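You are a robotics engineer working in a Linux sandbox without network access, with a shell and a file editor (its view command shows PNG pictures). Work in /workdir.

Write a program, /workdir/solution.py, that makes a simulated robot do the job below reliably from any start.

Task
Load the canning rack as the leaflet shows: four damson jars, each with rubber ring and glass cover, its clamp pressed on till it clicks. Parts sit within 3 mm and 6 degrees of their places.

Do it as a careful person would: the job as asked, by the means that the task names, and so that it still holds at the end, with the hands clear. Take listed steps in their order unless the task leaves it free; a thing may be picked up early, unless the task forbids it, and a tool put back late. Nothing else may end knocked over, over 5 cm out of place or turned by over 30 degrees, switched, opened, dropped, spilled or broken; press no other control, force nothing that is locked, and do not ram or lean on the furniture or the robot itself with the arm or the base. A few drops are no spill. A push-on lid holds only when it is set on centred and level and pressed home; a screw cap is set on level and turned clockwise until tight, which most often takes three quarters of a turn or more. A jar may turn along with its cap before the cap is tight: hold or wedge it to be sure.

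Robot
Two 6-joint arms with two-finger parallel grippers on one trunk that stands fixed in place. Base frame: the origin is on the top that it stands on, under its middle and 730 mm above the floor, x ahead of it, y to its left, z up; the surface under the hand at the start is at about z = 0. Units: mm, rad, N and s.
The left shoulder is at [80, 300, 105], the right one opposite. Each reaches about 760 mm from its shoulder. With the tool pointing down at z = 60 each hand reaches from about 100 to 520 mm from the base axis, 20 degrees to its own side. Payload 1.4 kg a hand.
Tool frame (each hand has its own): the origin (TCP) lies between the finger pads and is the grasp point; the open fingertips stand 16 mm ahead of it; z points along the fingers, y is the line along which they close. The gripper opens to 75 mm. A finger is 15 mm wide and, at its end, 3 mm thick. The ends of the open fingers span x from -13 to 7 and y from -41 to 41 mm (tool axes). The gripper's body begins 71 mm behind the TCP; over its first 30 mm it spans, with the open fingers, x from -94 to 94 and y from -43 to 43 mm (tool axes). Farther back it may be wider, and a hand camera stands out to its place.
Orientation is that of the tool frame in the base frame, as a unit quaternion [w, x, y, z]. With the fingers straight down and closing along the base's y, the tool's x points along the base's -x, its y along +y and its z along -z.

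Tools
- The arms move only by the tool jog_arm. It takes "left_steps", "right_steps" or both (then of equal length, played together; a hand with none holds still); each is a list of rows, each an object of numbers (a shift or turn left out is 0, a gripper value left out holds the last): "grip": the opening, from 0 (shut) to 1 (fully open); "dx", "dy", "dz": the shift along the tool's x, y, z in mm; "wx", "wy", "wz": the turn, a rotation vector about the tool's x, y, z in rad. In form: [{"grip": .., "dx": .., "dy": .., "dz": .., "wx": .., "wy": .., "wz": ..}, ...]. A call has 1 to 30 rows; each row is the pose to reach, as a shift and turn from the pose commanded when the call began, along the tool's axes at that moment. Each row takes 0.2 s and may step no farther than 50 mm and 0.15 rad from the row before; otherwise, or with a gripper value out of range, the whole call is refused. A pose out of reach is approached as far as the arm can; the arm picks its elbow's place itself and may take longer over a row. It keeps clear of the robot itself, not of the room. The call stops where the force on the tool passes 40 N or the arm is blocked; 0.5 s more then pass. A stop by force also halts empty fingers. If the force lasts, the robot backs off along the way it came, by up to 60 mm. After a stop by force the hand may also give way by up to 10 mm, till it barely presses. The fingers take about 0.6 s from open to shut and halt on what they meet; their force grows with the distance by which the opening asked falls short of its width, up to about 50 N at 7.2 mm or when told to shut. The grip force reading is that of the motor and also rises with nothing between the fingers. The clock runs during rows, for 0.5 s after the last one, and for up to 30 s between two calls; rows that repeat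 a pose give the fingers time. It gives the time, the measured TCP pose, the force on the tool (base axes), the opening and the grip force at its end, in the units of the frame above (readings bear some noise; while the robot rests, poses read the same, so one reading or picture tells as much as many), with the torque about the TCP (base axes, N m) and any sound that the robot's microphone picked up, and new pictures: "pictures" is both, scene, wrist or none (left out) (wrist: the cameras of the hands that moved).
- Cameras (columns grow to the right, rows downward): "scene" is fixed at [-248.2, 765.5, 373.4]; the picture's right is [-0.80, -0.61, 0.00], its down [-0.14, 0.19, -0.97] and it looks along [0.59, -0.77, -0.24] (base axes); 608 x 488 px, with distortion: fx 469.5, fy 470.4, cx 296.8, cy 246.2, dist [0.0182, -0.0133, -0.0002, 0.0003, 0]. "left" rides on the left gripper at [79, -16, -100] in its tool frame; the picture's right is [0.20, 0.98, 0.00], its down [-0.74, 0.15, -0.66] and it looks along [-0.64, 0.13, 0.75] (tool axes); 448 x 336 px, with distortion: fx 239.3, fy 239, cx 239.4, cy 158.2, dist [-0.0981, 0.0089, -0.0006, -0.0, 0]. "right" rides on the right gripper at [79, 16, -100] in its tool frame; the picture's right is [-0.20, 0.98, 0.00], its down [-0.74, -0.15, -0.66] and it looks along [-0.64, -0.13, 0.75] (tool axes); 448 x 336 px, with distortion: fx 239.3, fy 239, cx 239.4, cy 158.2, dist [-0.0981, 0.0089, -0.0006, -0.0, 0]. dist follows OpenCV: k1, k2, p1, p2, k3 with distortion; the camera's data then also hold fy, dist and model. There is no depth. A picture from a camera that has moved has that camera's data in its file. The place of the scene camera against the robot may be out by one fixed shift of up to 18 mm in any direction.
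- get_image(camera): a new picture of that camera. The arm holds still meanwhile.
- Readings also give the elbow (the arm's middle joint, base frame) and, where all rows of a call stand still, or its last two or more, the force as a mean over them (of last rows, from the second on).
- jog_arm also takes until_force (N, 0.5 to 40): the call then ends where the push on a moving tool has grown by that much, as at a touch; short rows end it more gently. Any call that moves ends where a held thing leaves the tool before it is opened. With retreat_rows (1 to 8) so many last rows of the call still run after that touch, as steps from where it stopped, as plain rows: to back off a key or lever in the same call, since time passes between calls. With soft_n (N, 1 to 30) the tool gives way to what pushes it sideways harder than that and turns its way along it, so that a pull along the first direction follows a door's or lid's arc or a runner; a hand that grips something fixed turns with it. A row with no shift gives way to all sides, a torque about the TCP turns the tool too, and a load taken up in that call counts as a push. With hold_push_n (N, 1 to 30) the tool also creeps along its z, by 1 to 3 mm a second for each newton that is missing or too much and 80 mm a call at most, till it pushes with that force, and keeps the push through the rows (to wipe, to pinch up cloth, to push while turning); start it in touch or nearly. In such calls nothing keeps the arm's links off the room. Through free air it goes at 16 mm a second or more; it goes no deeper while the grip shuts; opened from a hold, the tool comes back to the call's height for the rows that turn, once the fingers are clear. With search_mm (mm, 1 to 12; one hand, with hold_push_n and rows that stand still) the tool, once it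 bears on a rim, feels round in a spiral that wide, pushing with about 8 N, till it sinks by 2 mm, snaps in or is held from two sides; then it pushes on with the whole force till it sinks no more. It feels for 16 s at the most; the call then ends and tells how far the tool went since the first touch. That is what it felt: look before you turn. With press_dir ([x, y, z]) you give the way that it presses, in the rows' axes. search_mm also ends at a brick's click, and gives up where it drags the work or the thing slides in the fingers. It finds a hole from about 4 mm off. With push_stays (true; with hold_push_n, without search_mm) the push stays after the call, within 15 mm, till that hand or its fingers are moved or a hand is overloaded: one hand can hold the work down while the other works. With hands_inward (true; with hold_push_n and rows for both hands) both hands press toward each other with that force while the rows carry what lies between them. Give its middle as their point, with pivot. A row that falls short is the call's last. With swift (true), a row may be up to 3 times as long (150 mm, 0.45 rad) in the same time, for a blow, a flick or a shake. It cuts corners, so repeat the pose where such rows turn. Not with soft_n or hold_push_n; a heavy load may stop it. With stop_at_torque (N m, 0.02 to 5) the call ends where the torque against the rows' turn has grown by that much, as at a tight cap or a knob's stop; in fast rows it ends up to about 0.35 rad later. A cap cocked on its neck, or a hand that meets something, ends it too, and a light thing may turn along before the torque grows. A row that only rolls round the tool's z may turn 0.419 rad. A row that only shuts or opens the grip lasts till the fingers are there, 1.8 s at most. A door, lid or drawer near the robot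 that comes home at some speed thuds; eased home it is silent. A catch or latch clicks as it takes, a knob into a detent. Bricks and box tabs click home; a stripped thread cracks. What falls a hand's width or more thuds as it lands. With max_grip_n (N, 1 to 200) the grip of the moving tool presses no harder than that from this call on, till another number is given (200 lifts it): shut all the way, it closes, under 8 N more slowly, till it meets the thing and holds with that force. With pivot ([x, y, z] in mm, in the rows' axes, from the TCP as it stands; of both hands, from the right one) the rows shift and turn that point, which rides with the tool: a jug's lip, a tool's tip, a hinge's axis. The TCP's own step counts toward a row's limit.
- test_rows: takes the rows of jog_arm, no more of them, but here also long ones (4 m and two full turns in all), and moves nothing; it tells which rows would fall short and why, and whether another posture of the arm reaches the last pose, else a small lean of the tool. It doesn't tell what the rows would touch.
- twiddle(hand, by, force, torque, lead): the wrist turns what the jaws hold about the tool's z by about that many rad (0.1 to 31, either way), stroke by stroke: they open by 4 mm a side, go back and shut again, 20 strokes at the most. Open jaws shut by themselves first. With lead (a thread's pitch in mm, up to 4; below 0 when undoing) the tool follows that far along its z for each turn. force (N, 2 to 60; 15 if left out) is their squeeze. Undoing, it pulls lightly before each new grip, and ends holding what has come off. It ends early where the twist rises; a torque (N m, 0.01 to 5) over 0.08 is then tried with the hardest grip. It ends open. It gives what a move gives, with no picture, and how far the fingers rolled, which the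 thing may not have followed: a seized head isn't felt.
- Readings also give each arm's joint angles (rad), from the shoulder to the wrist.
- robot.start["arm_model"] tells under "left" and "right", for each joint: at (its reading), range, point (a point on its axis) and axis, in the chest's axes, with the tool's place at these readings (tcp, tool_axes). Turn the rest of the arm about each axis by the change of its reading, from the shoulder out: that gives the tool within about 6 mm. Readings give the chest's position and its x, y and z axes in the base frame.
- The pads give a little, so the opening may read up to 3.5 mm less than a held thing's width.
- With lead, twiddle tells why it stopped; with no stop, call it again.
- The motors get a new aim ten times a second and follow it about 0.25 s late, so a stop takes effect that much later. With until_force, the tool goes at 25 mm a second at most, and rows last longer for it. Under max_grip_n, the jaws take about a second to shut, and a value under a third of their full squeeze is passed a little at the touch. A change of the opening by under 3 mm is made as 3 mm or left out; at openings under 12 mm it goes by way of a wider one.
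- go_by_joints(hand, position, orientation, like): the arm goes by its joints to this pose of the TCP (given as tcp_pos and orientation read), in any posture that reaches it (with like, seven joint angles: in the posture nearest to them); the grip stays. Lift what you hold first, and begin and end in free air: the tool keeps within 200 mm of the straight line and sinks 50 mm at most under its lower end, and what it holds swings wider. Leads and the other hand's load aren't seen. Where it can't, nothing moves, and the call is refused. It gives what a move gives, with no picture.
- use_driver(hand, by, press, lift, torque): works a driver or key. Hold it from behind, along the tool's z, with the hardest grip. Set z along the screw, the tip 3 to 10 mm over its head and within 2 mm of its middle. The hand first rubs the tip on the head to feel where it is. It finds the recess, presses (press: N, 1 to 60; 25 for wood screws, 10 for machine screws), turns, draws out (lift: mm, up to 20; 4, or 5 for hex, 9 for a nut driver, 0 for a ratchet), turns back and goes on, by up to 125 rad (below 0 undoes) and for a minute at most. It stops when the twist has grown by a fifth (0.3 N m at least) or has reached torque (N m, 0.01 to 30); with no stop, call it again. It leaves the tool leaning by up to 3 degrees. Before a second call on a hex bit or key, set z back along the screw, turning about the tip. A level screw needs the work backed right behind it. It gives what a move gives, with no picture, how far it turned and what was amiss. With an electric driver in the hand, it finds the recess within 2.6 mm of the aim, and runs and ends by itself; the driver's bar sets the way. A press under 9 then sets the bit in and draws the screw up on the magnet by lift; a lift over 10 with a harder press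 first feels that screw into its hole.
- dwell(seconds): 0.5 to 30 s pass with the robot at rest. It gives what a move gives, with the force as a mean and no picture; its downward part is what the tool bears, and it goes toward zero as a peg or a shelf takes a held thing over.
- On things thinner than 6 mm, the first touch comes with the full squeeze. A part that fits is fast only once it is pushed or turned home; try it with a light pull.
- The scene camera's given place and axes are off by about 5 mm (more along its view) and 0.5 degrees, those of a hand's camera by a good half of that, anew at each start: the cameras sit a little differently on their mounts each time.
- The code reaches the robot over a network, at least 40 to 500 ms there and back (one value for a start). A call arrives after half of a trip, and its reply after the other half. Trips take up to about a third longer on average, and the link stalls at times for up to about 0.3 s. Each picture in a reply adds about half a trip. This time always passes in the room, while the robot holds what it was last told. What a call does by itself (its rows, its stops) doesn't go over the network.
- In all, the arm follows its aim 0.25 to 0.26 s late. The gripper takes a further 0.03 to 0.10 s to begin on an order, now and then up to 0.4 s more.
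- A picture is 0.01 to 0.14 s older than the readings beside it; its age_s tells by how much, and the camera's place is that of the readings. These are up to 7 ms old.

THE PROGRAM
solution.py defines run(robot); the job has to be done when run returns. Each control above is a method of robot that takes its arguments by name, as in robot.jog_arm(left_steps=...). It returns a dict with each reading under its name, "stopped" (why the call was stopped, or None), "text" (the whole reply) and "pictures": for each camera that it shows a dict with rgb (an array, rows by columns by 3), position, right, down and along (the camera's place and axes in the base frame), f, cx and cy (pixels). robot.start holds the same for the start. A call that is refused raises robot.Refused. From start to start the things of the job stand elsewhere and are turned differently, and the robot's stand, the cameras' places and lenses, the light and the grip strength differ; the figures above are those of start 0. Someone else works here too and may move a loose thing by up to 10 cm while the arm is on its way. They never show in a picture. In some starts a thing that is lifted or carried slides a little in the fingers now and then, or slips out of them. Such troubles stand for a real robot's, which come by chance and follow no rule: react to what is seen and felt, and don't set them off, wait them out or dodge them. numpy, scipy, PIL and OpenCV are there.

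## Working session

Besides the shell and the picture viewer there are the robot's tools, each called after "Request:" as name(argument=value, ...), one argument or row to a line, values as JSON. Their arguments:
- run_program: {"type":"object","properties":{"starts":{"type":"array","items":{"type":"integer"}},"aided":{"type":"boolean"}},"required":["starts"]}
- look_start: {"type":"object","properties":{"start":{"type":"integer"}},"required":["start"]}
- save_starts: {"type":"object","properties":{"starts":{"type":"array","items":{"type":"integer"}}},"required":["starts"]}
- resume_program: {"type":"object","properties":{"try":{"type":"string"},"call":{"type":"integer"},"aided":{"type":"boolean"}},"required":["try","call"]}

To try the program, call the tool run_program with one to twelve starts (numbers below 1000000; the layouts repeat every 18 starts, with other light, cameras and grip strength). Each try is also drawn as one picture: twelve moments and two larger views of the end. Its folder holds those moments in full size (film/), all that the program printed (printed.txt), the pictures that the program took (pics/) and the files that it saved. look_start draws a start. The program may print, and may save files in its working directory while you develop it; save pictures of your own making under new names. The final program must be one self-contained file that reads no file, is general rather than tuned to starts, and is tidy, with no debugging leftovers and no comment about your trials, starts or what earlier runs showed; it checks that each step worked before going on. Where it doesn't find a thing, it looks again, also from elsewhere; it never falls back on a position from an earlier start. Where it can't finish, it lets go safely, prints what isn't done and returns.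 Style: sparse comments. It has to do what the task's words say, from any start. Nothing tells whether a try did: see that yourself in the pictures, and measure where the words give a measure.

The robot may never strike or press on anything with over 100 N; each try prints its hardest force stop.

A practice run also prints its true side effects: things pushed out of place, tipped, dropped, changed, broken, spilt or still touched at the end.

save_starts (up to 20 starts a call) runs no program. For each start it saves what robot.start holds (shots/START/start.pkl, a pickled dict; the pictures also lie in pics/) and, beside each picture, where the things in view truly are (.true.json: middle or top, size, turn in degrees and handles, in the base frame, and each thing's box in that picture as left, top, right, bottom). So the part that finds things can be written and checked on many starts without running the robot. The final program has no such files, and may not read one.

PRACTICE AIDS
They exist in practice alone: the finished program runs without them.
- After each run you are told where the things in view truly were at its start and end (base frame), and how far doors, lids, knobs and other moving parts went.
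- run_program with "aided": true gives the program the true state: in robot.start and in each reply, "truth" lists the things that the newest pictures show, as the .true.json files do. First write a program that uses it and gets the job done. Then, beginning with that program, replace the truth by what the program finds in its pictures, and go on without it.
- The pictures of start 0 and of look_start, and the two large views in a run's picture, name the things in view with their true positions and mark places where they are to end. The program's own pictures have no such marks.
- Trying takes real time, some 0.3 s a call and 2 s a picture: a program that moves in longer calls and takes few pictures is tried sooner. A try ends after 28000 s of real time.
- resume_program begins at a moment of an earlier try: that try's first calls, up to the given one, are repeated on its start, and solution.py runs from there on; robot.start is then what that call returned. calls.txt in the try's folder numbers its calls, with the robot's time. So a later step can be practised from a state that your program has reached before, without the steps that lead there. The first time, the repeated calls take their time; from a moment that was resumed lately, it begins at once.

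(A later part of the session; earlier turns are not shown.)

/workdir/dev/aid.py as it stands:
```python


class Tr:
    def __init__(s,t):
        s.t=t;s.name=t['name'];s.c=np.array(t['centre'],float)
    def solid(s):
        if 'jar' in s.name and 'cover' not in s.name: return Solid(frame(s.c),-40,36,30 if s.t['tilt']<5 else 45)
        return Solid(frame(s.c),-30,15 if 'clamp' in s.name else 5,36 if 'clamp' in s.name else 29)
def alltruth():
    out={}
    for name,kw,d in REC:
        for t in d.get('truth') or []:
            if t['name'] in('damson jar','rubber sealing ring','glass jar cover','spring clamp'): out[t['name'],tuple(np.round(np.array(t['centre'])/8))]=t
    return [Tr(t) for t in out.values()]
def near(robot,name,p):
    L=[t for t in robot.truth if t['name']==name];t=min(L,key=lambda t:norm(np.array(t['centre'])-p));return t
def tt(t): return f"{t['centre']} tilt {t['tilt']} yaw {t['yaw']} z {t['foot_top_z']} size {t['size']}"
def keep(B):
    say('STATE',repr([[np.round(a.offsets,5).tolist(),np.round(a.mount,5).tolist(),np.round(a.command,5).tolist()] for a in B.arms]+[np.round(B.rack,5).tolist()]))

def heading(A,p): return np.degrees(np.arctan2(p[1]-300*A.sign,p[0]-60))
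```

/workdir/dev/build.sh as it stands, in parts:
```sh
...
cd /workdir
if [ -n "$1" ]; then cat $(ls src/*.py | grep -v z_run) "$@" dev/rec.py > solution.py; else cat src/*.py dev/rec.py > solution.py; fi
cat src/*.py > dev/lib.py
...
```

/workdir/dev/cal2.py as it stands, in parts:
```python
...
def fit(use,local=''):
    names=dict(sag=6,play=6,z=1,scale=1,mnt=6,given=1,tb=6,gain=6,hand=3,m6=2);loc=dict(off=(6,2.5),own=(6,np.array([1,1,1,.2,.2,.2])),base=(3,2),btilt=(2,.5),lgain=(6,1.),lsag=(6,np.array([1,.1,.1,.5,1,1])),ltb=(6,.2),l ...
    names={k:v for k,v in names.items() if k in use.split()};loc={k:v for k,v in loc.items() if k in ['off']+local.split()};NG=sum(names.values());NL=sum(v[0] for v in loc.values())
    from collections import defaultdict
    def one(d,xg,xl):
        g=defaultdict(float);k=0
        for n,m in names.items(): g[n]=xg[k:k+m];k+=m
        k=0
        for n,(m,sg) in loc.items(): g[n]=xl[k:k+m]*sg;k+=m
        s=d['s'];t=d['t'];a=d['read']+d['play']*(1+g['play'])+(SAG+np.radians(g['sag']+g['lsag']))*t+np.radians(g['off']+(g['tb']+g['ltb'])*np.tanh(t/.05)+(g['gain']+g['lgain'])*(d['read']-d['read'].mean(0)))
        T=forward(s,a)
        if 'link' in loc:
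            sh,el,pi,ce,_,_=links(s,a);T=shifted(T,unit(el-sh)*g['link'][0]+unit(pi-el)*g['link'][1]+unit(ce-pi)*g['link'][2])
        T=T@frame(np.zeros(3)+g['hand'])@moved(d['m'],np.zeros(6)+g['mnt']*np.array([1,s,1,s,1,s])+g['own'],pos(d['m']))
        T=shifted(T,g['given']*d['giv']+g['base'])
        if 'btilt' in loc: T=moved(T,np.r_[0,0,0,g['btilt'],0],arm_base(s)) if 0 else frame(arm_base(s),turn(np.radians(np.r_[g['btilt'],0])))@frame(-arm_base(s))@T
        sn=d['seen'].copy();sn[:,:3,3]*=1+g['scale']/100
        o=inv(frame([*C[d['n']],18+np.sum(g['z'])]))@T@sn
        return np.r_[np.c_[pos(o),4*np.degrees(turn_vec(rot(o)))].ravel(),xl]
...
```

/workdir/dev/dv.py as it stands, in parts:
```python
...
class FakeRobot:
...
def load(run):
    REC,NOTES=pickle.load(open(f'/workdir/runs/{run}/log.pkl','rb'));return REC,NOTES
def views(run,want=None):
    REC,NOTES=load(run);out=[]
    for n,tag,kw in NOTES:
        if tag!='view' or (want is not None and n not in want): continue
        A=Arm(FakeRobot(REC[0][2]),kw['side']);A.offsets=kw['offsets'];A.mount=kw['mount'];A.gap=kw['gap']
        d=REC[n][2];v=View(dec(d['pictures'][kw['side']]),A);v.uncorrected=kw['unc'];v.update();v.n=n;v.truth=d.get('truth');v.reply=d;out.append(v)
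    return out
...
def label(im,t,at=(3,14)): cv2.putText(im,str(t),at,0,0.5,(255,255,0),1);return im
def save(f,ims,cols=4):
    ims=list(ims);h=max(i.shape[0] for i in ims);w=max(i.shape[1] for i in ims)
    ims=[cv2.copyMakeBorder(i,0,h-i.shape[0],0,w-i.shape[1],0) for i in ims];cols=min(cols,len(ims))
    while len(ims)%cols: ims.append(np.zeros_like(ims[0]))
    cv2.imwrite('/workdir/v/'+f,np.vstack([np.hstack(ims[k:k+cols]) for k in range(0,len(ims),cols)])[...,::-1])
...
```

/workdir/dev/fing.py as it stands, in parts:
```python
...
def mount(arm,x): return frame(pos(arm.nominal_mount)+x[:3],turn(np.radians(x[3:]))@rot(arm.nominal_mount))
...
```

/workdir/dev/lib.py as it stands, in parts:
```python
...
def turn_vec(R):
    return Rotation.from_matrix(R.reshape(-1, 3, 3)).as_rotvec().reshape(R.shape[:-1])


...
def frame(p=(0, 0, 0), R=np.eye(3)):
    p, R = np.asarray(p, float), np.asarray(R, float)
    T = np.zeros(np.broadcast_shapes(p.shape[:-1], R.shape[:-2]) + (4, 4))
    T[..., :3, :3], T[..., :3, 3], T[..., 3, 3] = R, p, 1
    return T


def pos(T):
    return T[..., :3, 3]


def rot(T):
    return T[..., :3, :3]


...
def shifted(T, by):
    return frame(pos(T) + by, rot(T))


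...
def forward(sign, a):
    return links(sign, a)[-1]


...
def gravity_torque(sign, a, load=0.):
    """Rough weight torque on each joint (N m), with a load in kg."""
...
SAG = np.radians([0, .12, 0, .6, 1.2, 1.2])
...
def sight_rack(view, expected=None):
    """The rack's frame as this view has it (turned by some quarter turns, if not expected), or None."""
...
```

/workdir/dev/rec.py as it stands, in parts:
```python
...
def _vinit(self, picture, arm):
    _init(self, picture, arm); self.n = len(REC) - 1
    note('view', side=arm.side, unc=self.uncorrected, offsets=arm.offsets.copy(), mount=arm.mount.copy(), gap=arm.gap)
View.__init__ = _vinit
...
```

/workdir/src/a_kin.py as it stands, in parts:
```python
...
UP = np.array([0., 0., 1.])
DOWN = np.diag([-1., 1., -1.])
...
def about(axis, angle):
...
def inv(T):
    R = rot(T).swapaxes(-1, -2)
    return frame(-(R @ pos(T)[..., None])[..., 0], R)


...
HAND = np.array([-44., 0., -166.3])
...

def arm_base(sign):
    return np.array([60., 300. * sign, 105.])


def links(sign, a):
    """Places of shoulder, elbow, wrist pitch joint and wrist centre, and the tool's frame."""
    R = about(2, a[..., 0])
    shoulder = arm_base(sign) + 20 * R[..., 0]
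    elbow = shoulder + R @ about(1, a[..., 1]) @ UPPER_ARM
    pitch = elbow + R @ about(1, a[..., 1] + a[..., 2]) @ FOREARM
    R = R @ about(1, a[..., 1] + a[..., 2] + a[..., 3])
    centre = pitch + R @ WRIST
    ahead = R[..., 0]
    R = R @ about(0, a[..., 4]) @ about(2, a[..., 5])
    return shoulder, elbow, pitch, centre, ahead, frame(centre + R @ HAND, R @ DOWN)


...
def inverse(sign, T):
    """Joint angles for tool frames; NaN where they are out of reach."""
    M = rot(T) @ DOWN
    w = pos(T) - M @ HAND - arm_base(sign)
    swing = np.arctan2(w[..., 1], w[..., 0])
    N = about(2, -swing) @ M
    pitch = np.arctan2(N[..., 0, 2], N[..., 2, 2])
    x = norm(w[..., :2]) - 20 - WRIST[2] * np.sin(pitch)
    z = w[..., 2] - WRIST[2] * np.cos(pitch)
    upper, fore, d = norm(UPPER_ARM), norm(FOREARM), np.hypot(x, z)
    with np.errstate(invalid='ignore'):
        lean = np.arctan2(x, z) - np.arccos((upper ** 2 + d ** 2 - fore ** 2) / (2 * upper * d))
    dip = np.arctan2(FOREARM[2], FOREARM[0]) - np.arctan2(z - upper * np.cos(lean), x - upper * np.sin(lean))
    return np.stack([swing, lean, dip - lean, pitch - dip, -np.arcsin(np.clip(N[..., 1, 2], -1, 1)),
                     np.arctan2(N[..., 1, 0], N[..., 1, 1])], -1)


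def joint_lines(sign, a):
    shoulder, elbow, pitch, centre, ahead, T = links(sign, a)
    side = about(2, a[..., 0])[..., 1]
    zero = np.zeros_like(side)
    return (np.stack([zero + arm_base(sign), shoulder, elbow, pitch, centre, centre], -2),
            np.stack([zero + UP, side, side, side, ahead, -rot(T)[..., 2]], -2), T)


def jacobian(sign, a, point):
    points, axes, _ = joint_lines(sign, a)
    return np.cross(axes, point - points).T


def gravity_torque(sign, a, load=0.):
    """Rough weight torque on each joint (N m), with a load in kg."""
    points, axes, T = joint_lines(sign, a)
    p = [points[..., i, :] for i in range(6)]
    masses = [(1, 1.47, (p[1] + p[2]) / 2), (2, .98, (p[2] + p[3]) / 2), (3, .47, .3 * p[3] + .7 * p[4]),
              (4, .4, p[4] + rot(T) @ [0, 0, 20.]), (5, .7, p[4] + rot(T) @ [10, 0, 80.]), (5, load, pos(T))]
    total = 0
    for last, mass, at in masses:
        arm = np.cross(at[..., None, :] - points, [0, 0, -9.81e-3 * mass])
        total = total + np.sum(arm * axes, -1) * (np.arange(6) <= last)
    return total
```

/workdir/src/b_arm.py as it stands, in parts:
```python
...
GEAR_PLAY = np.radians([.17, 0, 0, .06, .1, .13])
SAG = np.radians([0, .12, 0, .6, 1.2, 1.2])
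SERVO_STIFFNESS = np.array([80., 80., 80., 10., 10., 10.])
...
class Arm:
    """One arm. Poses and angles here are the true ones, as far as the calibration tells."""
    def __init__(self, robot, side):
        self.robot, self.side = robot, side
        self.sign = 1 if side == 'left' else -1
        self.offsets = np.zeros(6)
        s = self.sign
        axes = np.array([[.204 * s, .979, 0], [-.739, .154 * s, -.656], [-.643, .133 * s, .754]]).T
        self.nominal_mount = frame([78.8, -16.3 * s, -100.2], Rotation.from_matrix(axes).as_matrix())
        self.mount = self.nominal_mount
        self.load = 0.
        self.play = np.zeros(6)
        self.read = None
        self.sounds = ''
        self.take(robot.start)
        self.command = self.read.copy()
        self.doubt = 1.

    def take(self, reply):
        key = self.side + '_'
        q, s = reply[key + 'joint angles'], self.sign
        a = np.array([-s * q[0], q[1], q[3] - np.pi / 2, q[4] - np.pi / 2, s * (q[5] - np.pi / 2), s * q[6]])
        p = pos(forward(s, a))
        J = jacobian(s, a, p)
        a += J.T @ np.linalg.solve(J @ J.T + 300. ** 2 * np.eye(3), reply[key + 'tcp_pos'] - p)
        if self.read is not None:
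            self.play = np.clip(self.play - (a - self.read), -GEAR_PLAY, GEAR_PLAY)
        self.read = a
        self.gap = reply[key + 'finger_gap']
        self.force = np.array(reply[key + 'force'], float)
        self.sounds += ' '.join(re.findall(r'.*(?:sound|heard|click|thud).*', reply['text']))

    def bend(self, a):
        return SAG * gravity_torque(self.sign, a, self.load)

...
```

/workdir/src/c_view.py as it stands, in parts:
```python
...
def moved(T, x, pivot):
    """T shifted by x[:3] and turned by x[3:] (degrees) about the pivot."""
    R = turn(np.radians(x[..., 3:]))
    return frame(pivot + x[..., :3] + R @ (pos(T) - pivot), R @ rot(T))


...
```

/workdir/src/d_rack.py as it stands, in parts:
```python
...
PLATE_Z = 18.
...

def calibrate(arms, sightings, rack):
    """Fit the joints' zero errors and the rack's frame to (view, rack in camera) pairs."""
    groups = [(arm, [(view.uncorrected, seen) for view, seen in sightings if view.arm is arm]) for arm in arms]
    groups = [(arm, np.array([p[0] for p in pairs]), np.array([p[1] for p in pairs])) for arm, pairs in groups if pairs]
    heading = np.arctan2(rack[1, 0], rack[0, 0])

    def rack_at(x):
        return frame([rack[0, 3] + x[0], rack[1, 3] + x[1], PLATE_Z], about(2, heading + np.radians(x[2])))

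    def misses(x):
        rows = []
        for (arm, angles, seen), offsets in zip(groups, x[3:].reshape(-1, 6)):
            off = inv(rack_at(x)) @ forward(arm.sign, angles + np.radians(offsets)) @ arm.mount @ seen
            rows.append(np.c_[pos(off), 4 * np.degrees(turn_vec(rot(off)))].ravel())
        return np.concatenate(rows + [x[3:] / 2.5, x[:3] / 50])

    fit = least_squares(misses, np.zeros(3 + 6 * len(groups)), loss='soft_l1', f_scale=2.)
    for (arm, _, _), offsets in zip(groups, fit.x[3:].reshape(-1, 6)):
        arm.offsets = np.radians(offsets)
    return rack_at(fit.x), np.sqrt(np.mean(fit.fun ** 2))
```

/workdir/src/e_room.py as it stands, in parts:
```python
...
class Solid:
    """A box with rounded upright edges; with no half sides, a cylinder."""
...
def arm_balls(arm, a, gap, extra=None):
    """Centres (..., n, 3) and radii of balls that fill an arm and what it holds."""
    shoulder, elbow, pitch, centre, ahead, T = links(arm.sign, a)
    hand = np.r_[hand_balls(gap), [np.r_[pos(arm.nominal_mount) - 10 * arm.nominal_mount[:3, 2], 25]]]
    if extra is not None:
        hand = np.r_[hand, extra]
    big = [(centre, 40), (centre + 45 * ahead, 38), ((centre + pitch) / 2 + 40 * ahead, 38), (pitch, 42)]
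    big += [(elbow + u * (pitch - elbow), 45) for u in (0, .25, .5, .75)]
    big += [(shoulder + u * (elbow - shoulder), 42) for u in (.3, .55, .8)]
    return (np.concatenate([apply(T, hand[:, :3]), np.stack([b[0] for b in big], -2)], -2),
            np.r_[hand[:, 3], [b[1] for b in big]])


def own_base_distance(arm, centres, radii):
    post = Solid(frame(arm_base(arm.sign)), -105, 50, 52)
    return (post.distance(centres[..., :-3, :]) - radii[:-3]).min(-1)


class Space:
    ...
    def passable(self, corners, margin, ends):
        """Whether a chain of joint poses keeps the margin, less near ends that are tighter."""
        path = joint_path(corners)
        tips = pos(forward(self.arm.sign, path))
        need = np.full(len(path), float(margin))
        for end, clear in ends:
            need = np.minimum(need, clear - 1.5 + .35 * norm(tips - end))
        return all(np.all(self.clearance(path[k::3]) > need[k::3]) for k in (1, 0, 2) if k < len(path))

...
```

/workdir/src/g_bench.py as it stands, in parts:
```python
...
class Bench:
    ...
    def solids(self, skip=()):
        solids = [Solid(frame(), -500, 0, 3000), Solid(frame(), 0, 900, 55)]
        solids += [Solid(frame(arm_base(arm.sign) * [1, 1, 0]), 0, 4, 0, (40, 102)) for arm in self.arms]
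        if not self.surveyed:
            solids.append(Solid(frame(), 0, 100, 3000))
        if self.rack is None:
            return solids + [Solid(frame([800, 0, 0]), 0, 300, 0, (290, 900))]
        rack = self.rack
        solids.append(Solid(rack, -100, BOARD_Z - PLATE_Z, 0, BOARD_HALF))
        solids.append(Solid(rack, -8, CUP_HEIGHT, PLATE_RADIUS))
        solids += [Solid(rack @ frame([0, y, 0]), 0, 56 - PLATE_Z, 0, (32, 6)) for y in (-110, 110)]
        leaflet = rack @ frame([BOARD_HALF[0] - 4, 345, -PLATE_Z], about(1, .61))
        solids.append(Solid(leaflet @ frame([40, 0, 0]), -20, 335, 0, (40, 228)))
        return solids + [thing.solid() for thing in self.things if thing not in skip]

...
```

```bash
cd /workdir/dev && cat > t.py <<'E'
from cal2 import *
xg,XL,O=fit('scale','base')
for d,x,o in zip(G,XL,O): print(d['n'],d['s'],len(o),x[:6]*2.5,x[6:]*2,d['giv'],np.sqrt((o**2).mean(0)))
V=views('011_start3');rack=frame([377,100,18])
for v in V[:9]+V[-11:]:
    T=sight_rack(v,rack)
    if T is not None: print(v.n,np.degrees(v.uncorrected).round(),pos(T),np.degrees(turn_vec(rot(T))))
save('a.png',[label(v.rgb.copy(),v.n) for v in V[-12:]],4)
E
python3 t.py
```

```text
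scale | base rms [0.71 0.68 0.88 0.26 0.26 0.16]  scale [-0.45] locsd [3.09 1.29 0.5 ]
1 1 16 [ 0.16 -1.4   0.86 -0.62 -0.47 -0.32] [-1.56 -1.29 -0.92] [-0.49  0.53  0.41] [0.42 0.66 0.71 0.52 0.45 0.35]
1 -1 16 [ 0.11 -1.91  0.69 -2.81  0.53 -1.56] [-9.07 -1.04 -0.28] [ 0.12  0.61 -0.09] [0.79 0.52 0.33 0.55 0.51 0.35]
19 1 16 [ 0.12 -1.44  0.99 -0.78 -0.54 -0.55] [-1.44 -0.8  -0.45] [ 0.35 -0.85  0.34] [0.49 0.61 0.65 0.6  0.44 0.36]
19 -1 16 [ 0.14 -1.85  0.75 -2.8   0.61 -1.46] [-8.69 -1.18  0.06] [-0.17 -0.35 -0.11] [0.73 0.58 0.27 0.67 0.58 0.36]
0 1 16 [-0.48 -1.77  0.35 -2.9  -0.13  2.15] [-9.35 -0.27 -3.15] [-0.13  0.91  0.43] [0.9  0.84 0.76 0.7  0.56 0.48]
0 -1 16 [ 0.05 -1.85  0.91 -0.04 -1.38 -2.92] [ 0.85  2.58 -1.32] [ 0.43  0.54 -0.11] [0.51 0.41 0.54 0.45 0.47 0.4 ]
2 1 16 [-0.84 -1.62  0.46 -2.1   1.66  1.85] [-6.53 -0.58 -2.35] [-0.95 -0.55  0.49] [0.73 0.65 0.66 0.69 0.46 0.46]
2 -1 16 [ 0.06 -2.    1.57 -0.35 -1.98 -3.96] [-0.56  3.57 -1.49] [-0.58  0.39 -0.09] [0.9  0.58 0.84 0.75 0.73 0.61]
010_start2 1 10 [-0.09 -1.74  0.49 -1.93  1.17  1.18] [-7.56 -3.46 -1.58] [-0.95 -0.49  0.53] [0.63 0.85 1.19 1.58 1.47 0.55]
010_start2 -1 7 [-0.11 -1.52  1.22 -0.23 -1.73 -3.75] [-1.35  3.06  0.14] [-0.6   0.35 -0.04] [0.66 0.94 1.89 1.24 2.08 0.89]
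011_start3 1 23 [ 1.57 -1.05  0.22  2.72 -3.32 -0.15] [10.65 -0.5  -1.55] [-0.64 -0.64  0.5 ] [0.75 0.8  1.21 1.31 1.6  0.97]
011_start3 -1 21 [ 0.17 -1.81 -0.01 -2.53 -0.91  3.42] [-10.97   5.63  -3.01] [-0.35  0.29 -0.01] [0.43 0.73 0.95 0.98 0.84 1.  ]
011_start4 1 8 [-0.11 -1.7   0.52 -1.99  0.66 -2.15] [-7.39 -4.01 -0.73] [-0.29 -1.07  0.53] [0.64 0.48 1.18 1.46 1.29 0.87]
011_start4 -1 7 [ 0.34 -2.37  1.12 -5.23  0.85  0.33] [-17.35   0.34  -1.28] [-0.51 -0.05 -0.09] [1.46 0.97 1.1  1.72 1.62 1.09]
011_start9 1 8 [-0.07 -1.25  0.11 -0.17  0.7   3.55] [-1.59  0.55 -0.86] [-0.94 -0.51  0.43] [0.45 0.63 0.66 0.46 1.11 0.72]
011_start9 -1 7 [-0.08 -1.23  0.53  0.73 -0.57  1.14] [4.74 2.27 0.39] [-0.45  0.24 -0.09] [0.47 0.78 0.85 2.09 1.66 0.39]
011_start13 1 8 [-0.37 -1.58  0.48 -1.53  0.76 -3.16] [-4.24 -3.81 -0.49] [ 0.59 -0.91  0.38] [0.85 0.42 0.86 1.09 0.98 0.65]
011_start13 -1 7 [ 0.04 -1.27  0.16 -0.72 -0.37  1.26] [-2.33  2.36 -0.14] [ 0.06 -0.37 -0.21] [0.54 0.76 0.9  1.66 1.75 0.72]
4 [-23.  14.  -6. -16. -19.  12.] [382.64  98.58  12.61] [ 2.09 -2.62 -1.32]
6 [-22.  11.  -7. -16. -18.   8.] [383.15  99.32  14.11] [ 2.01 -2.45 -0.91]
8 [-45.  21. -18.  -9.  20.  51.] [384.38  88.39  17.56] [ 0.41 -2.77 -1.5 ]
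10 [-31. -22.  30. -38.   5.  98.] [386.2   98.21  26.56] [ 1.35 -3.24 -0.18]
12 [  3.   8.  16. -24. -41.  81.] [376.7  106.51   1.28] [ 3.79 -1.85 -1.31]
15 [-62.   2.  12. -28.  35. -51.] [379.41  89.63  27.08] [-0.28 -2.95 -0.18]
17 [-49.  16. -11. -12.  22. -76.] [385.42  92.74  22.11] [ 0.74 -3.44 -0.72]
19 [-31. -17.  25. -38.  -6. -76.] [383.2  102.88  22.15] [ 2.02 -2.79  0.36]
22 [ 34.  16.  -4. -37.  28. -62.] [368.78  87.03  -2.75] [-1.69  6.24 -2.4 ]
120 [-32.  -7.  29. -48.   3.  -1.] [372.92 109.68  21.84] [-0.13  0.55  2.16]
122 [-32.  -7.  30. -49.   3.  -0.] [372.64 109.52  21.74] [-0.09  0.41  1.95]
124 [-32.  -7.  30. -51.   3.  -0.] [372.6  109.65  21.93] [-0.16  0.59  2.06]
126 [-32.  -7.  32. -54.   3.   0.] [371.76 109.97  21.35] [-0.01  0.71  1.89]
128 [-32.  -7.  33. -57.   3.  -0.] [371.92 110.84  20.99] [0.02 0.64 2.17]
130 [-32.  -7.  34. -59.   3.   0.] [371.25 111.87  21.89] [0.09 1.07 2.15]
132 [-32.  -6.  35. -57.   3.   0.] [373.48 110.49  21.73] [-0.03  0.48  2.19]
134 [-32.  -8.  23. -43.   4.  -0.] [373.5  110.27  22.57] [-0.2   0.3   2.23]
```

View /workdir/v/a.png

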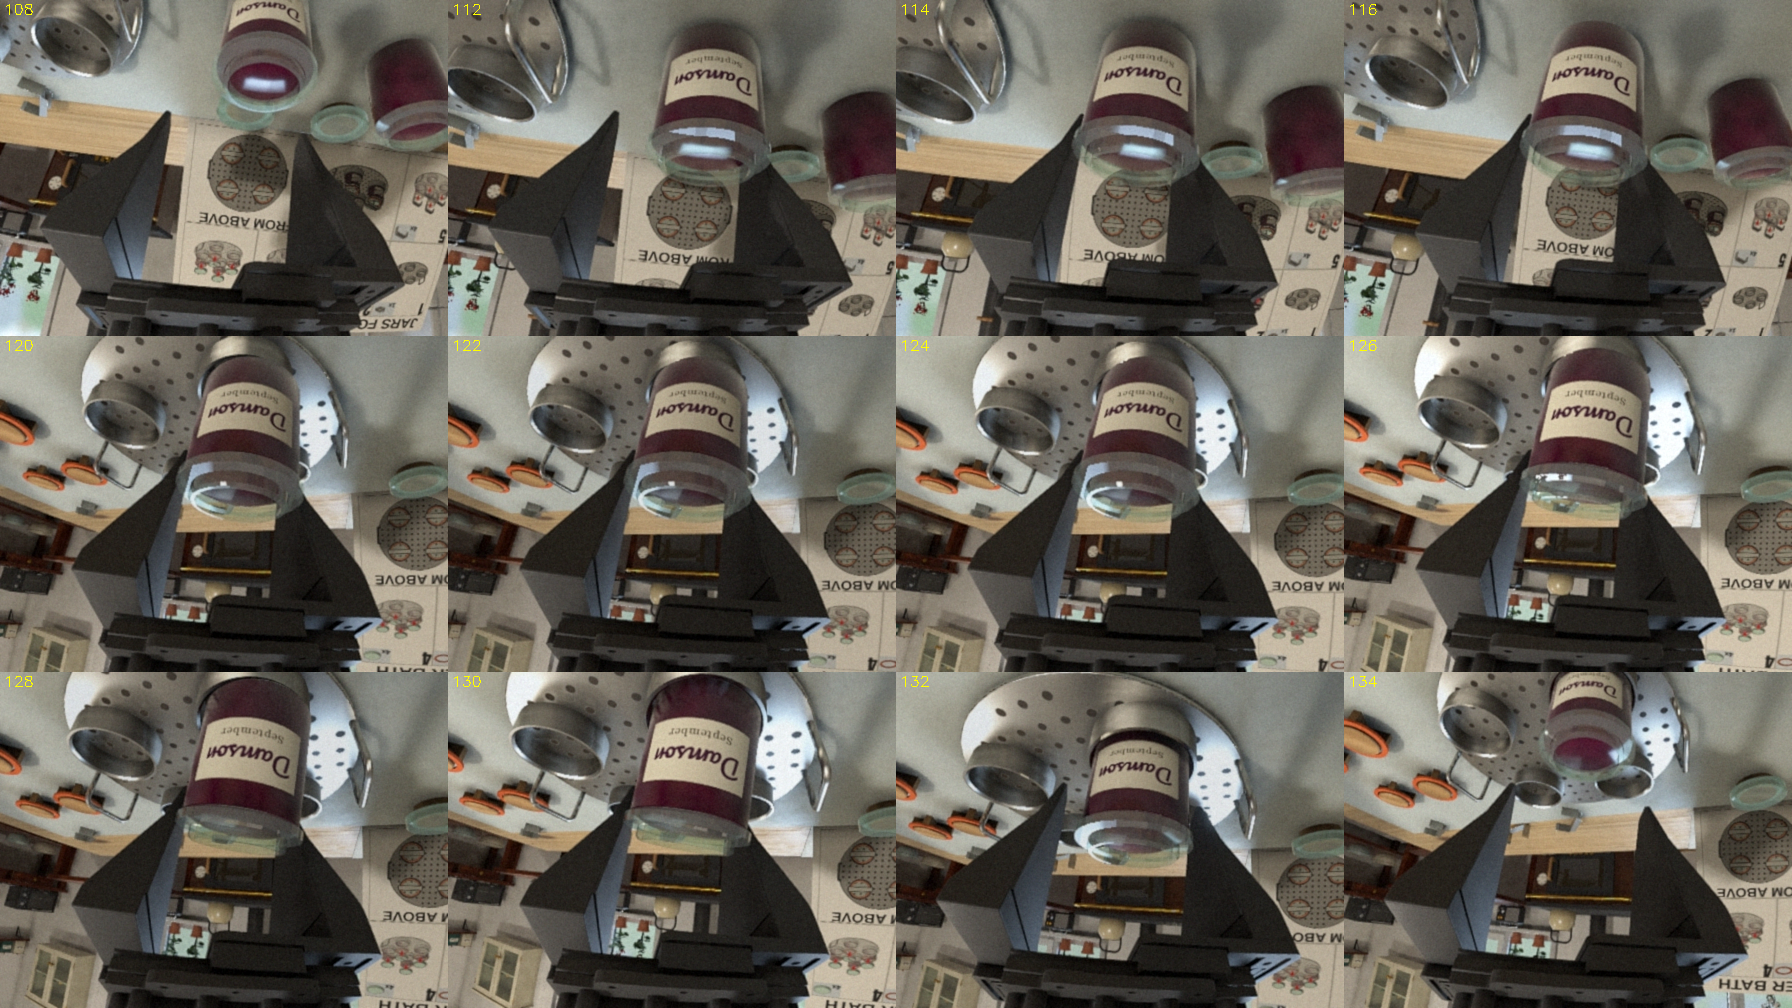

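```bash
cd /workdir/dev && sed -i 's/base=(3,2)/base=(3,10)/' cal2.py && cat > t.py <<'E'
from cal2 import *
for u in ('','z','scale','mnt','sag','play','tb','gain','hand'): fit(u,'base')
for l in ('own','btilt','lgain','lsag','ltb','link'): fit('scale','base '+l)
xg,XL,O=fit('z scale sag tb play mnt','base')
a0=np.array([0,.431,1.332-np.pi/2,1.388-np.pi/2,0,0])
for d,x,o in zip(G,XL,O): print(d['n'],d['s'],x[:6]*2.5,x[6:]*10,pos(forward(1,a0+np.radians(x[:6]*2.5)+(SAG+np.radians(xg[:6]))*gravity_torque(1,a0)+np.radians(xg[14:20+0][:6]*0)))-pos(forward(1,a0))+x[6:]*10,np.sqrt((o**2).mean(0)))
E
python3 t.py
```

```text
 | base rms [0.63 0.71 0.86 0.22 0.26 0.15]  locsd [0.84 0.39 0.2 ]
z | base rms [0.63 0.71 0.86 0.22 0.26 0.15]  z [0.87] locsd [0.84 0.4  0.2 ]
scale | base rms [0.62 0.66 0.83 0.22 0.26 0.15]  scale [-0.43] locsd [0.83 0.43 0.2 ]
mnt | base rms [0.62 0.65 0.79 0.22 0.26 0.15]  mnt [ 0.5  -0.09 -0.19 -0.07  0.    0.3 ] locsd [0.83 0.39 0.2 ]
sag | base rms [0.63 0.64 0.76 0.16 0.18 0.13]  sag [ 0.   -0.1   0.17 -0.48 -1.   -4.82] locsd [0.84 0.25 0.2 ]
play | base rms [0.64 0.71 0.84 0.2  0.24 0.14]  play [-0.26 -0.    0.   -0.44 -0.76 -0.68] locsd [0.84 0.38 0.2 ]
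tb | base rms [0.69 0.71 0.87 0.2  0.25 0.13]  tb [ 0.   -1.43  0.28  0.03 -0.04 -0.29] locsd [0.84 0.38 0.19]
gain | base rms [0.58 0.75 0.77 0.15 0.17 0.14]  gain [ 0.22 -0.5   0.26  0.58  0.7   0.09] locsd [0.84 0.25 0.19]
hand | base rms [0.64 0.65 0.83 0.22 0.26 0.15]  hand [ 0.42  0.25 -0.23] locsd [0.83 0.4  0.2 ]
scale | base own rms [0.57 0.57 0.77 0.21 0.25 0.15]  scale [-0.37] locsd [0.24 0.56 0.45 0.35 0.31 0.23 0.81 0.43 0.18]
scale | base btilt rms [0.55 0.58 0.48 0.14 0.15 0.14]  scale [-0.34] locsd [0.8  0.24 0.17 0.55 0.76]
scale | base lgain rms [0.52 0.65 0.7  0.14 0.15 0.12]  scale [-0.48] locsd [0.8  0.28 0.15 0.24 0.36 0.37 0.4  0.34 0.07]
scale | base lsag rms [0.56 0.6  0.75 0.15 0.17 0.16]  scale [-0.38] locsd [0.8  0.28 0.19 0.   0.23 0.21 0.35 0.5  0.37]
scale | base ltb rms [0.63 0.69 0.82 0.19 0.22 0.13]  scale [-0.42] locsd [0.81 0.39 0.21 0.   0.01 0.02 0.3  0.58 0.5 ]
scale | base link rms [0.59 0.61 0.8  0.22 0.26 0.15]  scale [-0.47] locsd [0.83 0.43 0.21 0.31 0.46 0.26]
z scale sag tb play mnt | base rms [0.52 0.59 0.68 0.14 0.15 0.12]  sag [ 0.   -0.1   0.2  -0.64 -1.88 -0.77] play [ 0.    0.   -0.   -0.57 -0.26 -0.43] z [1.63] scale [-0.31] mnt [ 0.44 -0.39 -1.78 -0.08 -0.15  0.19] tb [-0.    0.09 -1.47  0.07  0.14 -0.14] locsd [0.83 0.27 0.17]
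1 1 [ 0.49  0.14  0.52 -0.46 -0.63 -0.46] [-4.59  0.01  0.84] [-8.78  1.36 -6.85] [0.52 0.45 0.59 0.44 0.45 0.59]
1 -1 [-0.19 -0.23  0.2  -2.89  0.67 -1.46] [-13.26  -3.64   1.4 ] [-5.98 -1.71 -5.07] [0.53 0.34 0.3  0.25 0.51 0.37]
19 1 [ 0.41  0.14  0.77 -0.79 -0.69 -0.66] [-4.4   0.87  2.14] [-8.24  1.78 -6.74] [0.57 0.44 0.52 0.5  0.41 0.54]
19 -1 [-0.11 -0.18  0.39 -2.99  0.74 -1.4 ] [-12.68  -3.94   2.23] [-5.76 -1.4  -5.23] [0.52 0.51 0.27 0.47 0.61 0.47]
0 1 [ 0.78  0.37 -0.88 -2.25 -0.68  1.2 ] [-18.99  -2.33  -1.48] [-9.94 -0.52 -6.85] [0.6  0.47 0.49 0.3  0.32 0.33]
0 -1 [-0.1  -0.52  0.45  0.31 -1.3  -2.98] [-1.27  1.44 -1.16] [-8.41 -0.64 -4.35] [0.47 0.55 0.36 0.27 0.36 0.41]
2 1 [-0.07  0.14 -0.24 -1.85  1.38  1.3 ] [-12.53  -1.15  -0.85] [-7.81  1.46 -7.02] [0.39 0.61 0.52 0.31 0.38 0.47]
2 -1 [-0.27 -0.49  0.9   0.13 -1.85 -3.84] [-3.61  2.62 -1.26] [-11.81  -1.33  -6.38] [0.66 0.53 0.66 0.49 0.53 0.57]
010_start2 1 [ 0.31 -0.15 -0.68 -1.17  1.13  1.01] [-12.3   -3.57  -3.68] [-8.71  0.81 -6.1 ] [0.64 0.5  1.15 1.04 0.95 0.56]
010_start2 -1 [-0.58  0.09  0.51  0.03 -1.61 -3.52] [-6.15  2.35  0.15] [-12.29  -2.96  -6.82] [0.34 0.69 1.72 0.78 1.23 0.58]
011_start3 1 [ 1.48 -0.04 -0.29  3.17 -3.27  0.11] [ 8.54  0.97 -3.88] [-7.28 -0.33 -3.97] [0.56 0.86 0.84 0.81 0.61 0.66]
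011_start3 -1 [-0.27  0.14 -0.61 -2.48 -0.79  3.65] [-16.66   4.34  -0.18] [-7.74 -2.39 -5.39] [0.47 0.78 0.57 0.6  0.46 0.63]
011_start4 1 [ 0.4  -0.01 -0.08 -1.88  0.64 -2.41] [-13.39  -4.25   0.06] [-9.21  1.84 -5.82] [0.55 0.54 0.89 0.67 0.45 0.36]
011_start4 -1 [-0.79  0.15 -0.4  -5.11  1.12  1.12] [-29.11   0.39  -0.01] [-9.97 -2.13 -7.68] [0.39 0.68 0.85 0.67 0.7  0.34]
011_start9 1 [ 0.11  0.67 -0.71  0.33  0.65  3.61] [-5.12  2.54  0.96] [-7.45  2.32 -4.65] [0.47 0.5  0.47 0.18 0.47 0.29]
011_start9 -1 [-0.16 -0.44  0.07  1.29 -0.58  1.06] [ 2.94  2.3  -2.5 ] [-6.77 -1.1  -3.85] [0.36 0.33 0.57 0.95 0.78 0.29]
011_start13 1 [ 0.05  0.22 -0.06 -1.47  0.69 -3.42] [-9.74 -3.03  1.39] [-7.24  1.88 -5.51] [0.53 0.43 0.6  0.44 0.41 0.31]
011_start13 -1 [-0.39  0.03 -0.2  -0.53 -0.42  1.53] [-6.8   3.32 -0.68] [-7.78 -1.35 -5.29] [0.48 0.73 0.78 0.57 1.03 0.4 ]
```

```bash
cd /workdir/dev && python3 - <<'E'
s=open('cal2.py').read()
s=s.replace("off=(6,2.5)","off=(6,np.array([.4,.4,.4,2.5,2.5,2.5]))").replace("names=dict(sag=6,","names=dict(sag=6,const=6,shift=3,").replace("g['off']+(","g['off']+g['const']+(").replace("base=(3,10)","base=(3,2)")
s=s.replace("T=shifted(T,g['given']*d['giv']+g['base'])","a0=np.array([0,.431,1.332-np.pi/2,1.388-np.pi/2,0,0]);T=shifted(T,g['given']*d['giv']+g['base']+g['shift']-pos(forward(1,a0+np.radians(g['off'])))+pos(forward(1,a0)))")
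open('cal2.py','w').write(s)
E
cat > t.py <<'E'
from cal2 import *
for u in ('sag','sag shift','sag const','sag shift const','sag shift scale','sag shift mnt','sag shift tb','sag shift play','sag shift gain'): fit(u,'base')
for l in ('own','btilt','lgain','lsag','ltb','link'): fit('sag shift','base '+l)
xg,XL,O=fit('sag shift','base')
for d,x,o in zip(G,XL,O): print(d['n'],d['s'],x[:6]*[.4,.4,.4,2.5,2.5,2.5],x[6:]*2,np.sqrt((o**2).mean(0)))
E
python3 t.py
```

```text
sag | base rms [0.67 0.63 0.83 0.17 0.18 0.13]  sag [ 0.   -0.1   0.03 -0.32 -0.93 -4.75] locsd [0.56 1.02 0.53]
sag shift | base rms [0.66 0.65 0.82 0.17 0.18 0.13]  sag [ 0.   -0.1  -0.01 -0.28 -0.91 -4.78] shift [-3.34 -0.16  0.55] locsd [0.6  0.99 0.53]
sag const | base rms [0.65 0.65 0.79 0.17 0.18 0.13]  sag [ 0.   -0.08  0.28 -0.55 -0.92 -4.81] const [ 0.1   0.01 -1.82  1.01 -0.34 -0.32] locsd [0.59 1.05 0.48]
sag shift const | base rms [0.64 0.66 0.79 0.17 0.18 0.13]  sag [ 0.   -0.08  0.3  -0.56 -0.92 -4.84] const [ 0.11 -0.03 -2.16 -0.42 -0.31 -0.33] shift [-7.28 -0.14 -0.39] locsd [0.59 1.06 0.51]
sag shift scale | base rms [0.65 0.61 0.8  0.16 0.18 0.13]  sag [ 0.   -0.1  -0.01 -0.33 -0.92 -4.5 ] shift [-3.04 -0.23 -0.43] scale [-0.44] locsd [0.59 0.82 0.52]
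sag shift mnt | base rms [0.59 0.64 0.74 0.15 0.16 0.13]  sag [ 0.   -0.1  -0.03 -0.47 -1.37 -4.43] shift [-3.24 -0.25 -2.88] mnt [ 0.91  0.81 -3.06 -0.07 -0.14  0.75] locsd [0.6  0.42 0.51]
sag shift tb | base rms [0.6  0.65 0.79 0.16 0.18 0.13]  sag [ 0.   -0.08  0.29 -0.58 -1.39  0.19] shift [-5.09 -0.26 -0.83] tb [ 0.   -0.11 -2.06  0.08  0.12 -0.29] locsd [0.6  0.99 0.49]
sag shift play | base rms [0.62 0.65 0.81 0.17 0.18 0.13]  sag [ 0.   -0.1   0.01 -0.23 -0.87 -3.21] shift [-2.72 -0.2   1.03] play [-0.13  0.   -0.   -0.58 -0.25 -0.45] locsd [0.63 1.   0.53]
sag shift gain | base rms [0.6  0.7  0.82 0.16 0.17 0.14]  sag [ 0.   -0.1   0.01 -0.24 -0.8  -1.63] shift [-2.9  -0.22  0.81] gain [0.3  0.19 0.12 0.2  0.23 0.05] locsd [0.6  0.83 0.57]
sag shift | base own rms [0.61 0.55 0.74 0.15 0.16 0.13]  sag [ 0.   -0.1  -0.03 -0.3  -1.04 -4.6 ] shift [-3.41 -0.15 -0.44] locsd [0.24 0.57 0.39 0.36 0.28 0.27 0.58 0.91 0.5 ]
sag shift | base btilt rms [0.51 0.58 0.42 0.13 0.14 0.11]  sag [ 0.   -0.09  0.01 -0.29 -0.53 -4.51] shift [-1.25 -0.19 -0.35] locsd [0.31 0.51 0.44 0.6  0.43]
sag shift | base lgain rms [0.56 0.66 0.75 0.15 0.15 0.12]  sag [ 0.   -0.1  -0.02 -0.37 -0.71 -1.56] shift [-3.83 -0.51  0.09] locsd [0.57 0.73 0.47 0.21 0.43 0.34 0.26 0.34 0.06]
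sag shift | base lsag rms [0.6  0.63 0.8  0.16 0.17 0.13]  sag [ 0.   -0.1  -0.01 -0.3  -0.73 -4.73] shift [-3.4  -0.29  0.65] locsd [0.43 0.96 0.27 0.   0.17 0.37 0.34 0.4  0.18]
sag shift | base ltb rms [0.6  0.63 0.81 0.16 0.17 0.13]  sag [ 0.   -0.1  -0.   -0.31 -1.26 -4.06] shift [-3.33 -0.25  0.6 ] locsd [0.5  0.96 0.3  0.   0.28 0.4  0.3  0.26 0.35]
sag shift | base link rms [0.63 0.63 0.82 0.17 0.18 0.13]  sag [ 0.   -0.1  -0.01 -0.31 -0.92 -4.8 ] shift [-3.49 -0.17  0.45] locsd [0.55 1.04 0.44 0.26 0.32 0.3 ]
sag shift | base rms [0.66 0.65 0.82 0.17 0.18 0.13]  sag [ 0.   -0.1  -0.01 -0.28 -0.91 -4.78] shift [-3.34 -0.16  0.55] locsd [0.6  0.99 0.53]
1 1 [ 0.35  0.09  0.17 -0.48 -0.51 -0.51] [-0.33  1.97 -1.36] [0.52 0.5  0.77 0.37 0.45 0.42]
1 -1 [-0.18 -0.25 -0.05 -3.03  0.59 -1.29] [ 1.51 -2.1   0.82] [0.74 0.46 0.48 0.39 0.46 0.3 ]
19 1 [ 0.31  0.09  0.27 -0.65 -0.58 -0.74] [ 0.04  2.37 -1.25] [0.57 0.55 0.7  0.47 0.51 0.41]
19 -1 [-0.14 -0.19  0.02 -3.02  0.67 -1.2 ] [ 1.64 -1.87  0.66] [0.72 0.68 0.41 0.34 0.5  0.37]
0 1 [ 0.46  0.21 -0.32 -3.1  -0.45  1.3 ] [-0.93  0.3  -1.5 ] [0.85 0.42 0.6  0.39 0.38 0.37]
0 -1 [ 0.04 -0.43  0.16  0.09 -1.38 -2.93] [-0.24 -0.87  1.08] [0.48 0.68 0.51 0.33 0.29 0.37]
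2 1 [-0.04  0.1  -0.18 -2.27  1.46  1.1 ] [-0.44  2.26 -1.35] [0.59 0.59 0.71 0.33 0.42 0.46]
2 -1 [ 0.04 -0.35  0.25  0.25 -1.98 -3.95] [-2.53 -1.69 -1.1 ] [0.93 0.69 0.91 0.6  0.59 0.55]
010_start2 1 [ 0.21 -0.14 -0.43 -1.75  1.17  0.92] [-0.18  1.48  0.05] [0.79 0.68 1.19 1.05 1.04 0.46]
010_start2 -1 [-0.18  0.04  0.13  0.15 -1.69 -3.7 ] [-2.42 -2.43 -0.8 ] [0.57 0.96 1.84 0.91 1.52 0.77]
011_start3 1 [ 1.32  0.   -0.36  2.86 -3.27  0.07] [1.63 0.52 1.77] [0.71 0.76 0.98 1.03 0.95 0.78]
011_start3 -1 [-0.31  0.05 -0.4  -2.96 -0.81  3.89] [-0.25 -2.95  0.42] [0.42 0.84 0.77 0.77 0.62 0.8 ]
011_start4 1 [ 0.31  0.   -0.21 -2.09  0.66 -2.53] [-0.57  2.43  0.4 ] [0.6  0.53 1.1  0.72 0.83 0.54]
011_start4 -1 [-0.46  0.   -0.05 -5.64  1.01  1.01] [-0.81 -1.85 -1.07] [0.64 0.92 0.88 0.79 0.98 0.55]
011_start9 1 [ 0.13  0.31 -0.15 -0.27  0.6   3.42] [0.33 2.85 0.1 ] [0.4  0.58 0.84 0.52 0.74 0.47]
011_start9 -1 [-0.09 -0.25 -0.03  0.88 -0.58  1.15] [ 1.65 -1.29  1.68] [0.55 0.64 0.61 1.21 1.16 0.27]
011_start13 1 [ 0.13  0.13 -0.07 -1.71  0.7  -3.65] [0.33 2.39 0.52] [0.79 0.38 0.73 0.38 0.66 0.4 ]
011_start13 -1 [-0.3   0.11 -0.3  -0.81 -0.42  1.62] [ 1.03 -1.58  1.01] [0.64 0.45 0.75 1.06 1.29 0.51]
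```

```bash
cd /workdir && python3 - <<'E'
import re
def sub(f,*pairs):
    s=open(f).read()
    for a,b in pairs:
        assert a in s,(f,a)
        s=s.replace(a,b)
    open(f,'w').write(s)
sub('src/a_kin.py',
('''def arm_base(sign):
    return np.array([60., 300. * sign, 105.])


''',''),
('''    R = about(2, a[..., 0])
    shoulder = arm_base(sign) + 20''','''    R = rot(base) @ about(2, a[..., 0])
    shoulder = pos(base) + 20'''),
('''    M = rot(T) @ DOWN
    w = pos(T) - M @ HAND - arm_base(sign)
''','''    T = inv(base) @ T
    M = rot(T) @ DOWN
    w = pos(T) - M @ HAND
'''),
("side = about(2, a[..., 0])[..., 1]","side = (rot(base) @ about(2, a[..., 0]))[..., 1]"),
("zero + arm_base(sign)","zero + pos(base)"),("zero + UP,","zero + base[:3, 2],"),("(sign, ","(base, "),("[10, 0, 80.]","[-10, 0, 80.]"))
sub('src/b_arm.py',
("SAG = np.radians([0, .12, 0, .6, 1.2, 1.2])","SAG = np.radians([0, .03, .01, .3, .6, 3.])"),
("        self.offsets = np.zeros(6)\n","        self.base = self.nominal_base = frame([60., 300. * self.sign, 105.])\n        self.offsets = np.zeros(6)\n"),
("        self.command = self.read.copy()\n        self.doubt = 1.\n\n    def take","        self.first = self.read.copy()\n        self.command = self.read.copy()\n        self.doubt = 1.\n\n    def take"),
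("p = pos(forward(s, a))\n        J = jacobian(s, a, p)","p = pos(forward(self.nominal_base, a))\n        J = jacobian(self.nominal_base, a, p)"),
("(self.sign, ","(self.base, "))
sub('src/c_view.py',("forward(self.arm.sign,","forward(self.arm.base,"))
sub('src/e_room.py',("links(arm.sign,","links(arm.base,"),("frame(arm_base(arm.sign))","arm.base"),("forward(self.arm.sign","forward(self.arm.base"))
sub('src/g_bench.py',("Solid(frame(arm_base(arm.sign) * [1, 1, 0]), 0, 4, 0, (40, 102))","Solid(arm.nominal_base, -105, -101, 0, (40, 102))"))
s=open('src/d_rack.py').read()
s=s[:s.index('def calibrate')]+'''ARM_ERRORS = np.array([.6, .4, .4, 2.5, 2.5, 2.5, 30, 30, 30, .4, .4])


def calibrate(arms, sightings, rack):
    """Fit each arm's joint zeros and footing, and the rack's frame, to (view, rack in camera) pairs."""
    groups = [(arm, [(view.uncorrected, seen) for view, seen in sightings if view.arm is arm]) for arm in arms]
    groups = [(arm, np.array([p[0] for p in pairs]), np.array([p[1] for p in pairs])) for arm, pairs in groups if pairs]
    heading = np.arctan2(rack[1, 0], rack[0, 0])

    def rack_at(x):
        return frame([rack[0, 3] + x[0], rack[1, 3] + x[1], PLATE_Z], about(2, heading + np.radians(x[2])))

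    def errors(arm, x):
        x = x * ARM_ERRORS
        return np.radians(x[:6]), moved(arm.nominal_base, np.r_[x[6:], 0], pos(arm.nominal_base))

    def misses(x):
        rows = [x[:3] / 50, x[3:]]
        for (arm, angles, seen), own in zip(groups, x[3:].reshape(len(groups), -1)):
            offsets, base = errors(arm, own)
            off = inv(rack_at(x)) @ forward(base, angles + offsets) @ arm.mount @ seen
            rows.append(np.c_[pos(off) / .7, np.degrees(turn_vec(rot(off))) / .17].ravel())
            rows.append(pos(forward(base, arm.first + offsets) - forward(arm.nominal_base, arm.first)) / 2.5)
        return np.concatenate(rows)

    fit = least_squares(misses, np.zeros(3 + len(ARM_ERRORS) * len(groups)), loss='soft_l1', f_scale=2.)
    for (arm, _, _), own in zip(groups, fit.x[3:].reshape(len(groups), -1)):
        arm.offsets, arm.base = errors(arm, own)
    return rack_at(fit.x), np.sqrt(np.mean(fit.fun ** 2))
'''
open('src/d_rack.py','w').write(s)
sub('dev/rec.py',("mount=arm.mount.copy(),","mount=arm.mount.copy(), base=arm.base.copy(),"))
sub('dev/dv.py',("A.gap=kw['gap']","A.gap=kw['gap'];A.base=kw.get('base',A.base)"))
sub('dev/aid.py',("np.round(a.command,5).tolist()]","np.round(a.command,5).tolist(),np.round(a.base,6).tolist()]"))
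E
dev/build.sh dev/aid.py dev/e8.py && cd dev && cat > t.py <<'E'
from dv import *
D,C=pickle.load(open('../v/cal3.pkl','rb'))
for n,L in D.items():
    st=pickle.load(open('/workdir/shots/%s/start.pkl'%(int(n.split('start')[-1])%18),'rb'));arms=[Arm(FakeRobot(st),s) for s in('left','right')]
    S=[]
    for d in L:
        A=arms[d[0]<0];A.mount=d[3];v=types.SimpleNamespace(arm=A,uncorrected=d[1]+d[2]+A.bend(d[1]));S.append((v,d[5]))
    rack,e=calibrate(arms,S,frame([*C[n],18]));print(n,pos(rack)[:2]-C[n],np.degrees(rack[1,0]).round(2),round(e,2),[(np.degrees(a.offsets),pos(a.base-a.nominal_base),np.degrees(turn_vec(rot(a.base)))[:2]) for a in arms][0])
E
python3 t.py
```

```text
1 [0.95 0.52] -0.16 0.57 (array([ 0.23, -0.07,  0.26, -0.64, -1.1 , -0.36]), array([-1.48,  3.05,  1.17]), array([ 0.41, -0.5 ]))
19 [0.69 0.12] -0.12 0.63 (array([ 0.18, -0.11,  0.4 , -0.89, -1.1 , -0.56]), array([-1.94,  3.34,  2.16]), array([ 0.44, -0.41]))
0 [2.08 0.27] -0.24 0.58 (array([ 0.38,  0.01, -0.55, -3.13, -1.  ,  1.4 ]), array([-14.65,   2.14,   1.47]), array([ 0.54, -0.28]))
2 [ 2.   -0.14] 0.05 0.68 (array([-0.14, -0.  , -0.17, -2.32,  0.96,  1.43]), array([-10.06,   0.38,   0.59]), array([ 0.4 , -0.46]))
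010_start2 [2.   0.14] -0.02 0.81 (array([-0.02,  0.46, -0.25, -2.02,  0.78,  1.28]), array([-9.06, -0.21, -0.1 ]), array([ 0.13, -1.01]))
011_start3 [-2.78  5.63] 0.39 1.04 (array([ 1.46,  0.37, -0.38,  2.76, -3.48,  0.44]), array([ 5.49,  7.78, -1.9 ]), array([ 0.2 , -0.63]))
011_start4 [ 2.1  -0.23] 0.12 0.76 (array([ 0.16,  0.37, -0.15, -2.21,  0.25, -2.07]), array([-9.79, -1.85,  1.58]), array([ 0.19, -0.84]))
011_start9 [ 1.02 -0.61] -0.07 0.74 (array([-0.07,  0.29, -0.17, -0.31,  0.51,  3.62]), array([-1.97,  3.27,  1.87]), array([ 0.03, -0.28]))
011_start13 [ 1.38 -0.22] -0.02 0.89 (array([ 0.01,  0.17, -0.04, -1.77,  0.5 , -3.46]), array([-7.82, -2.61,  2.83]), array([ 0.1 , -0.36]))
```

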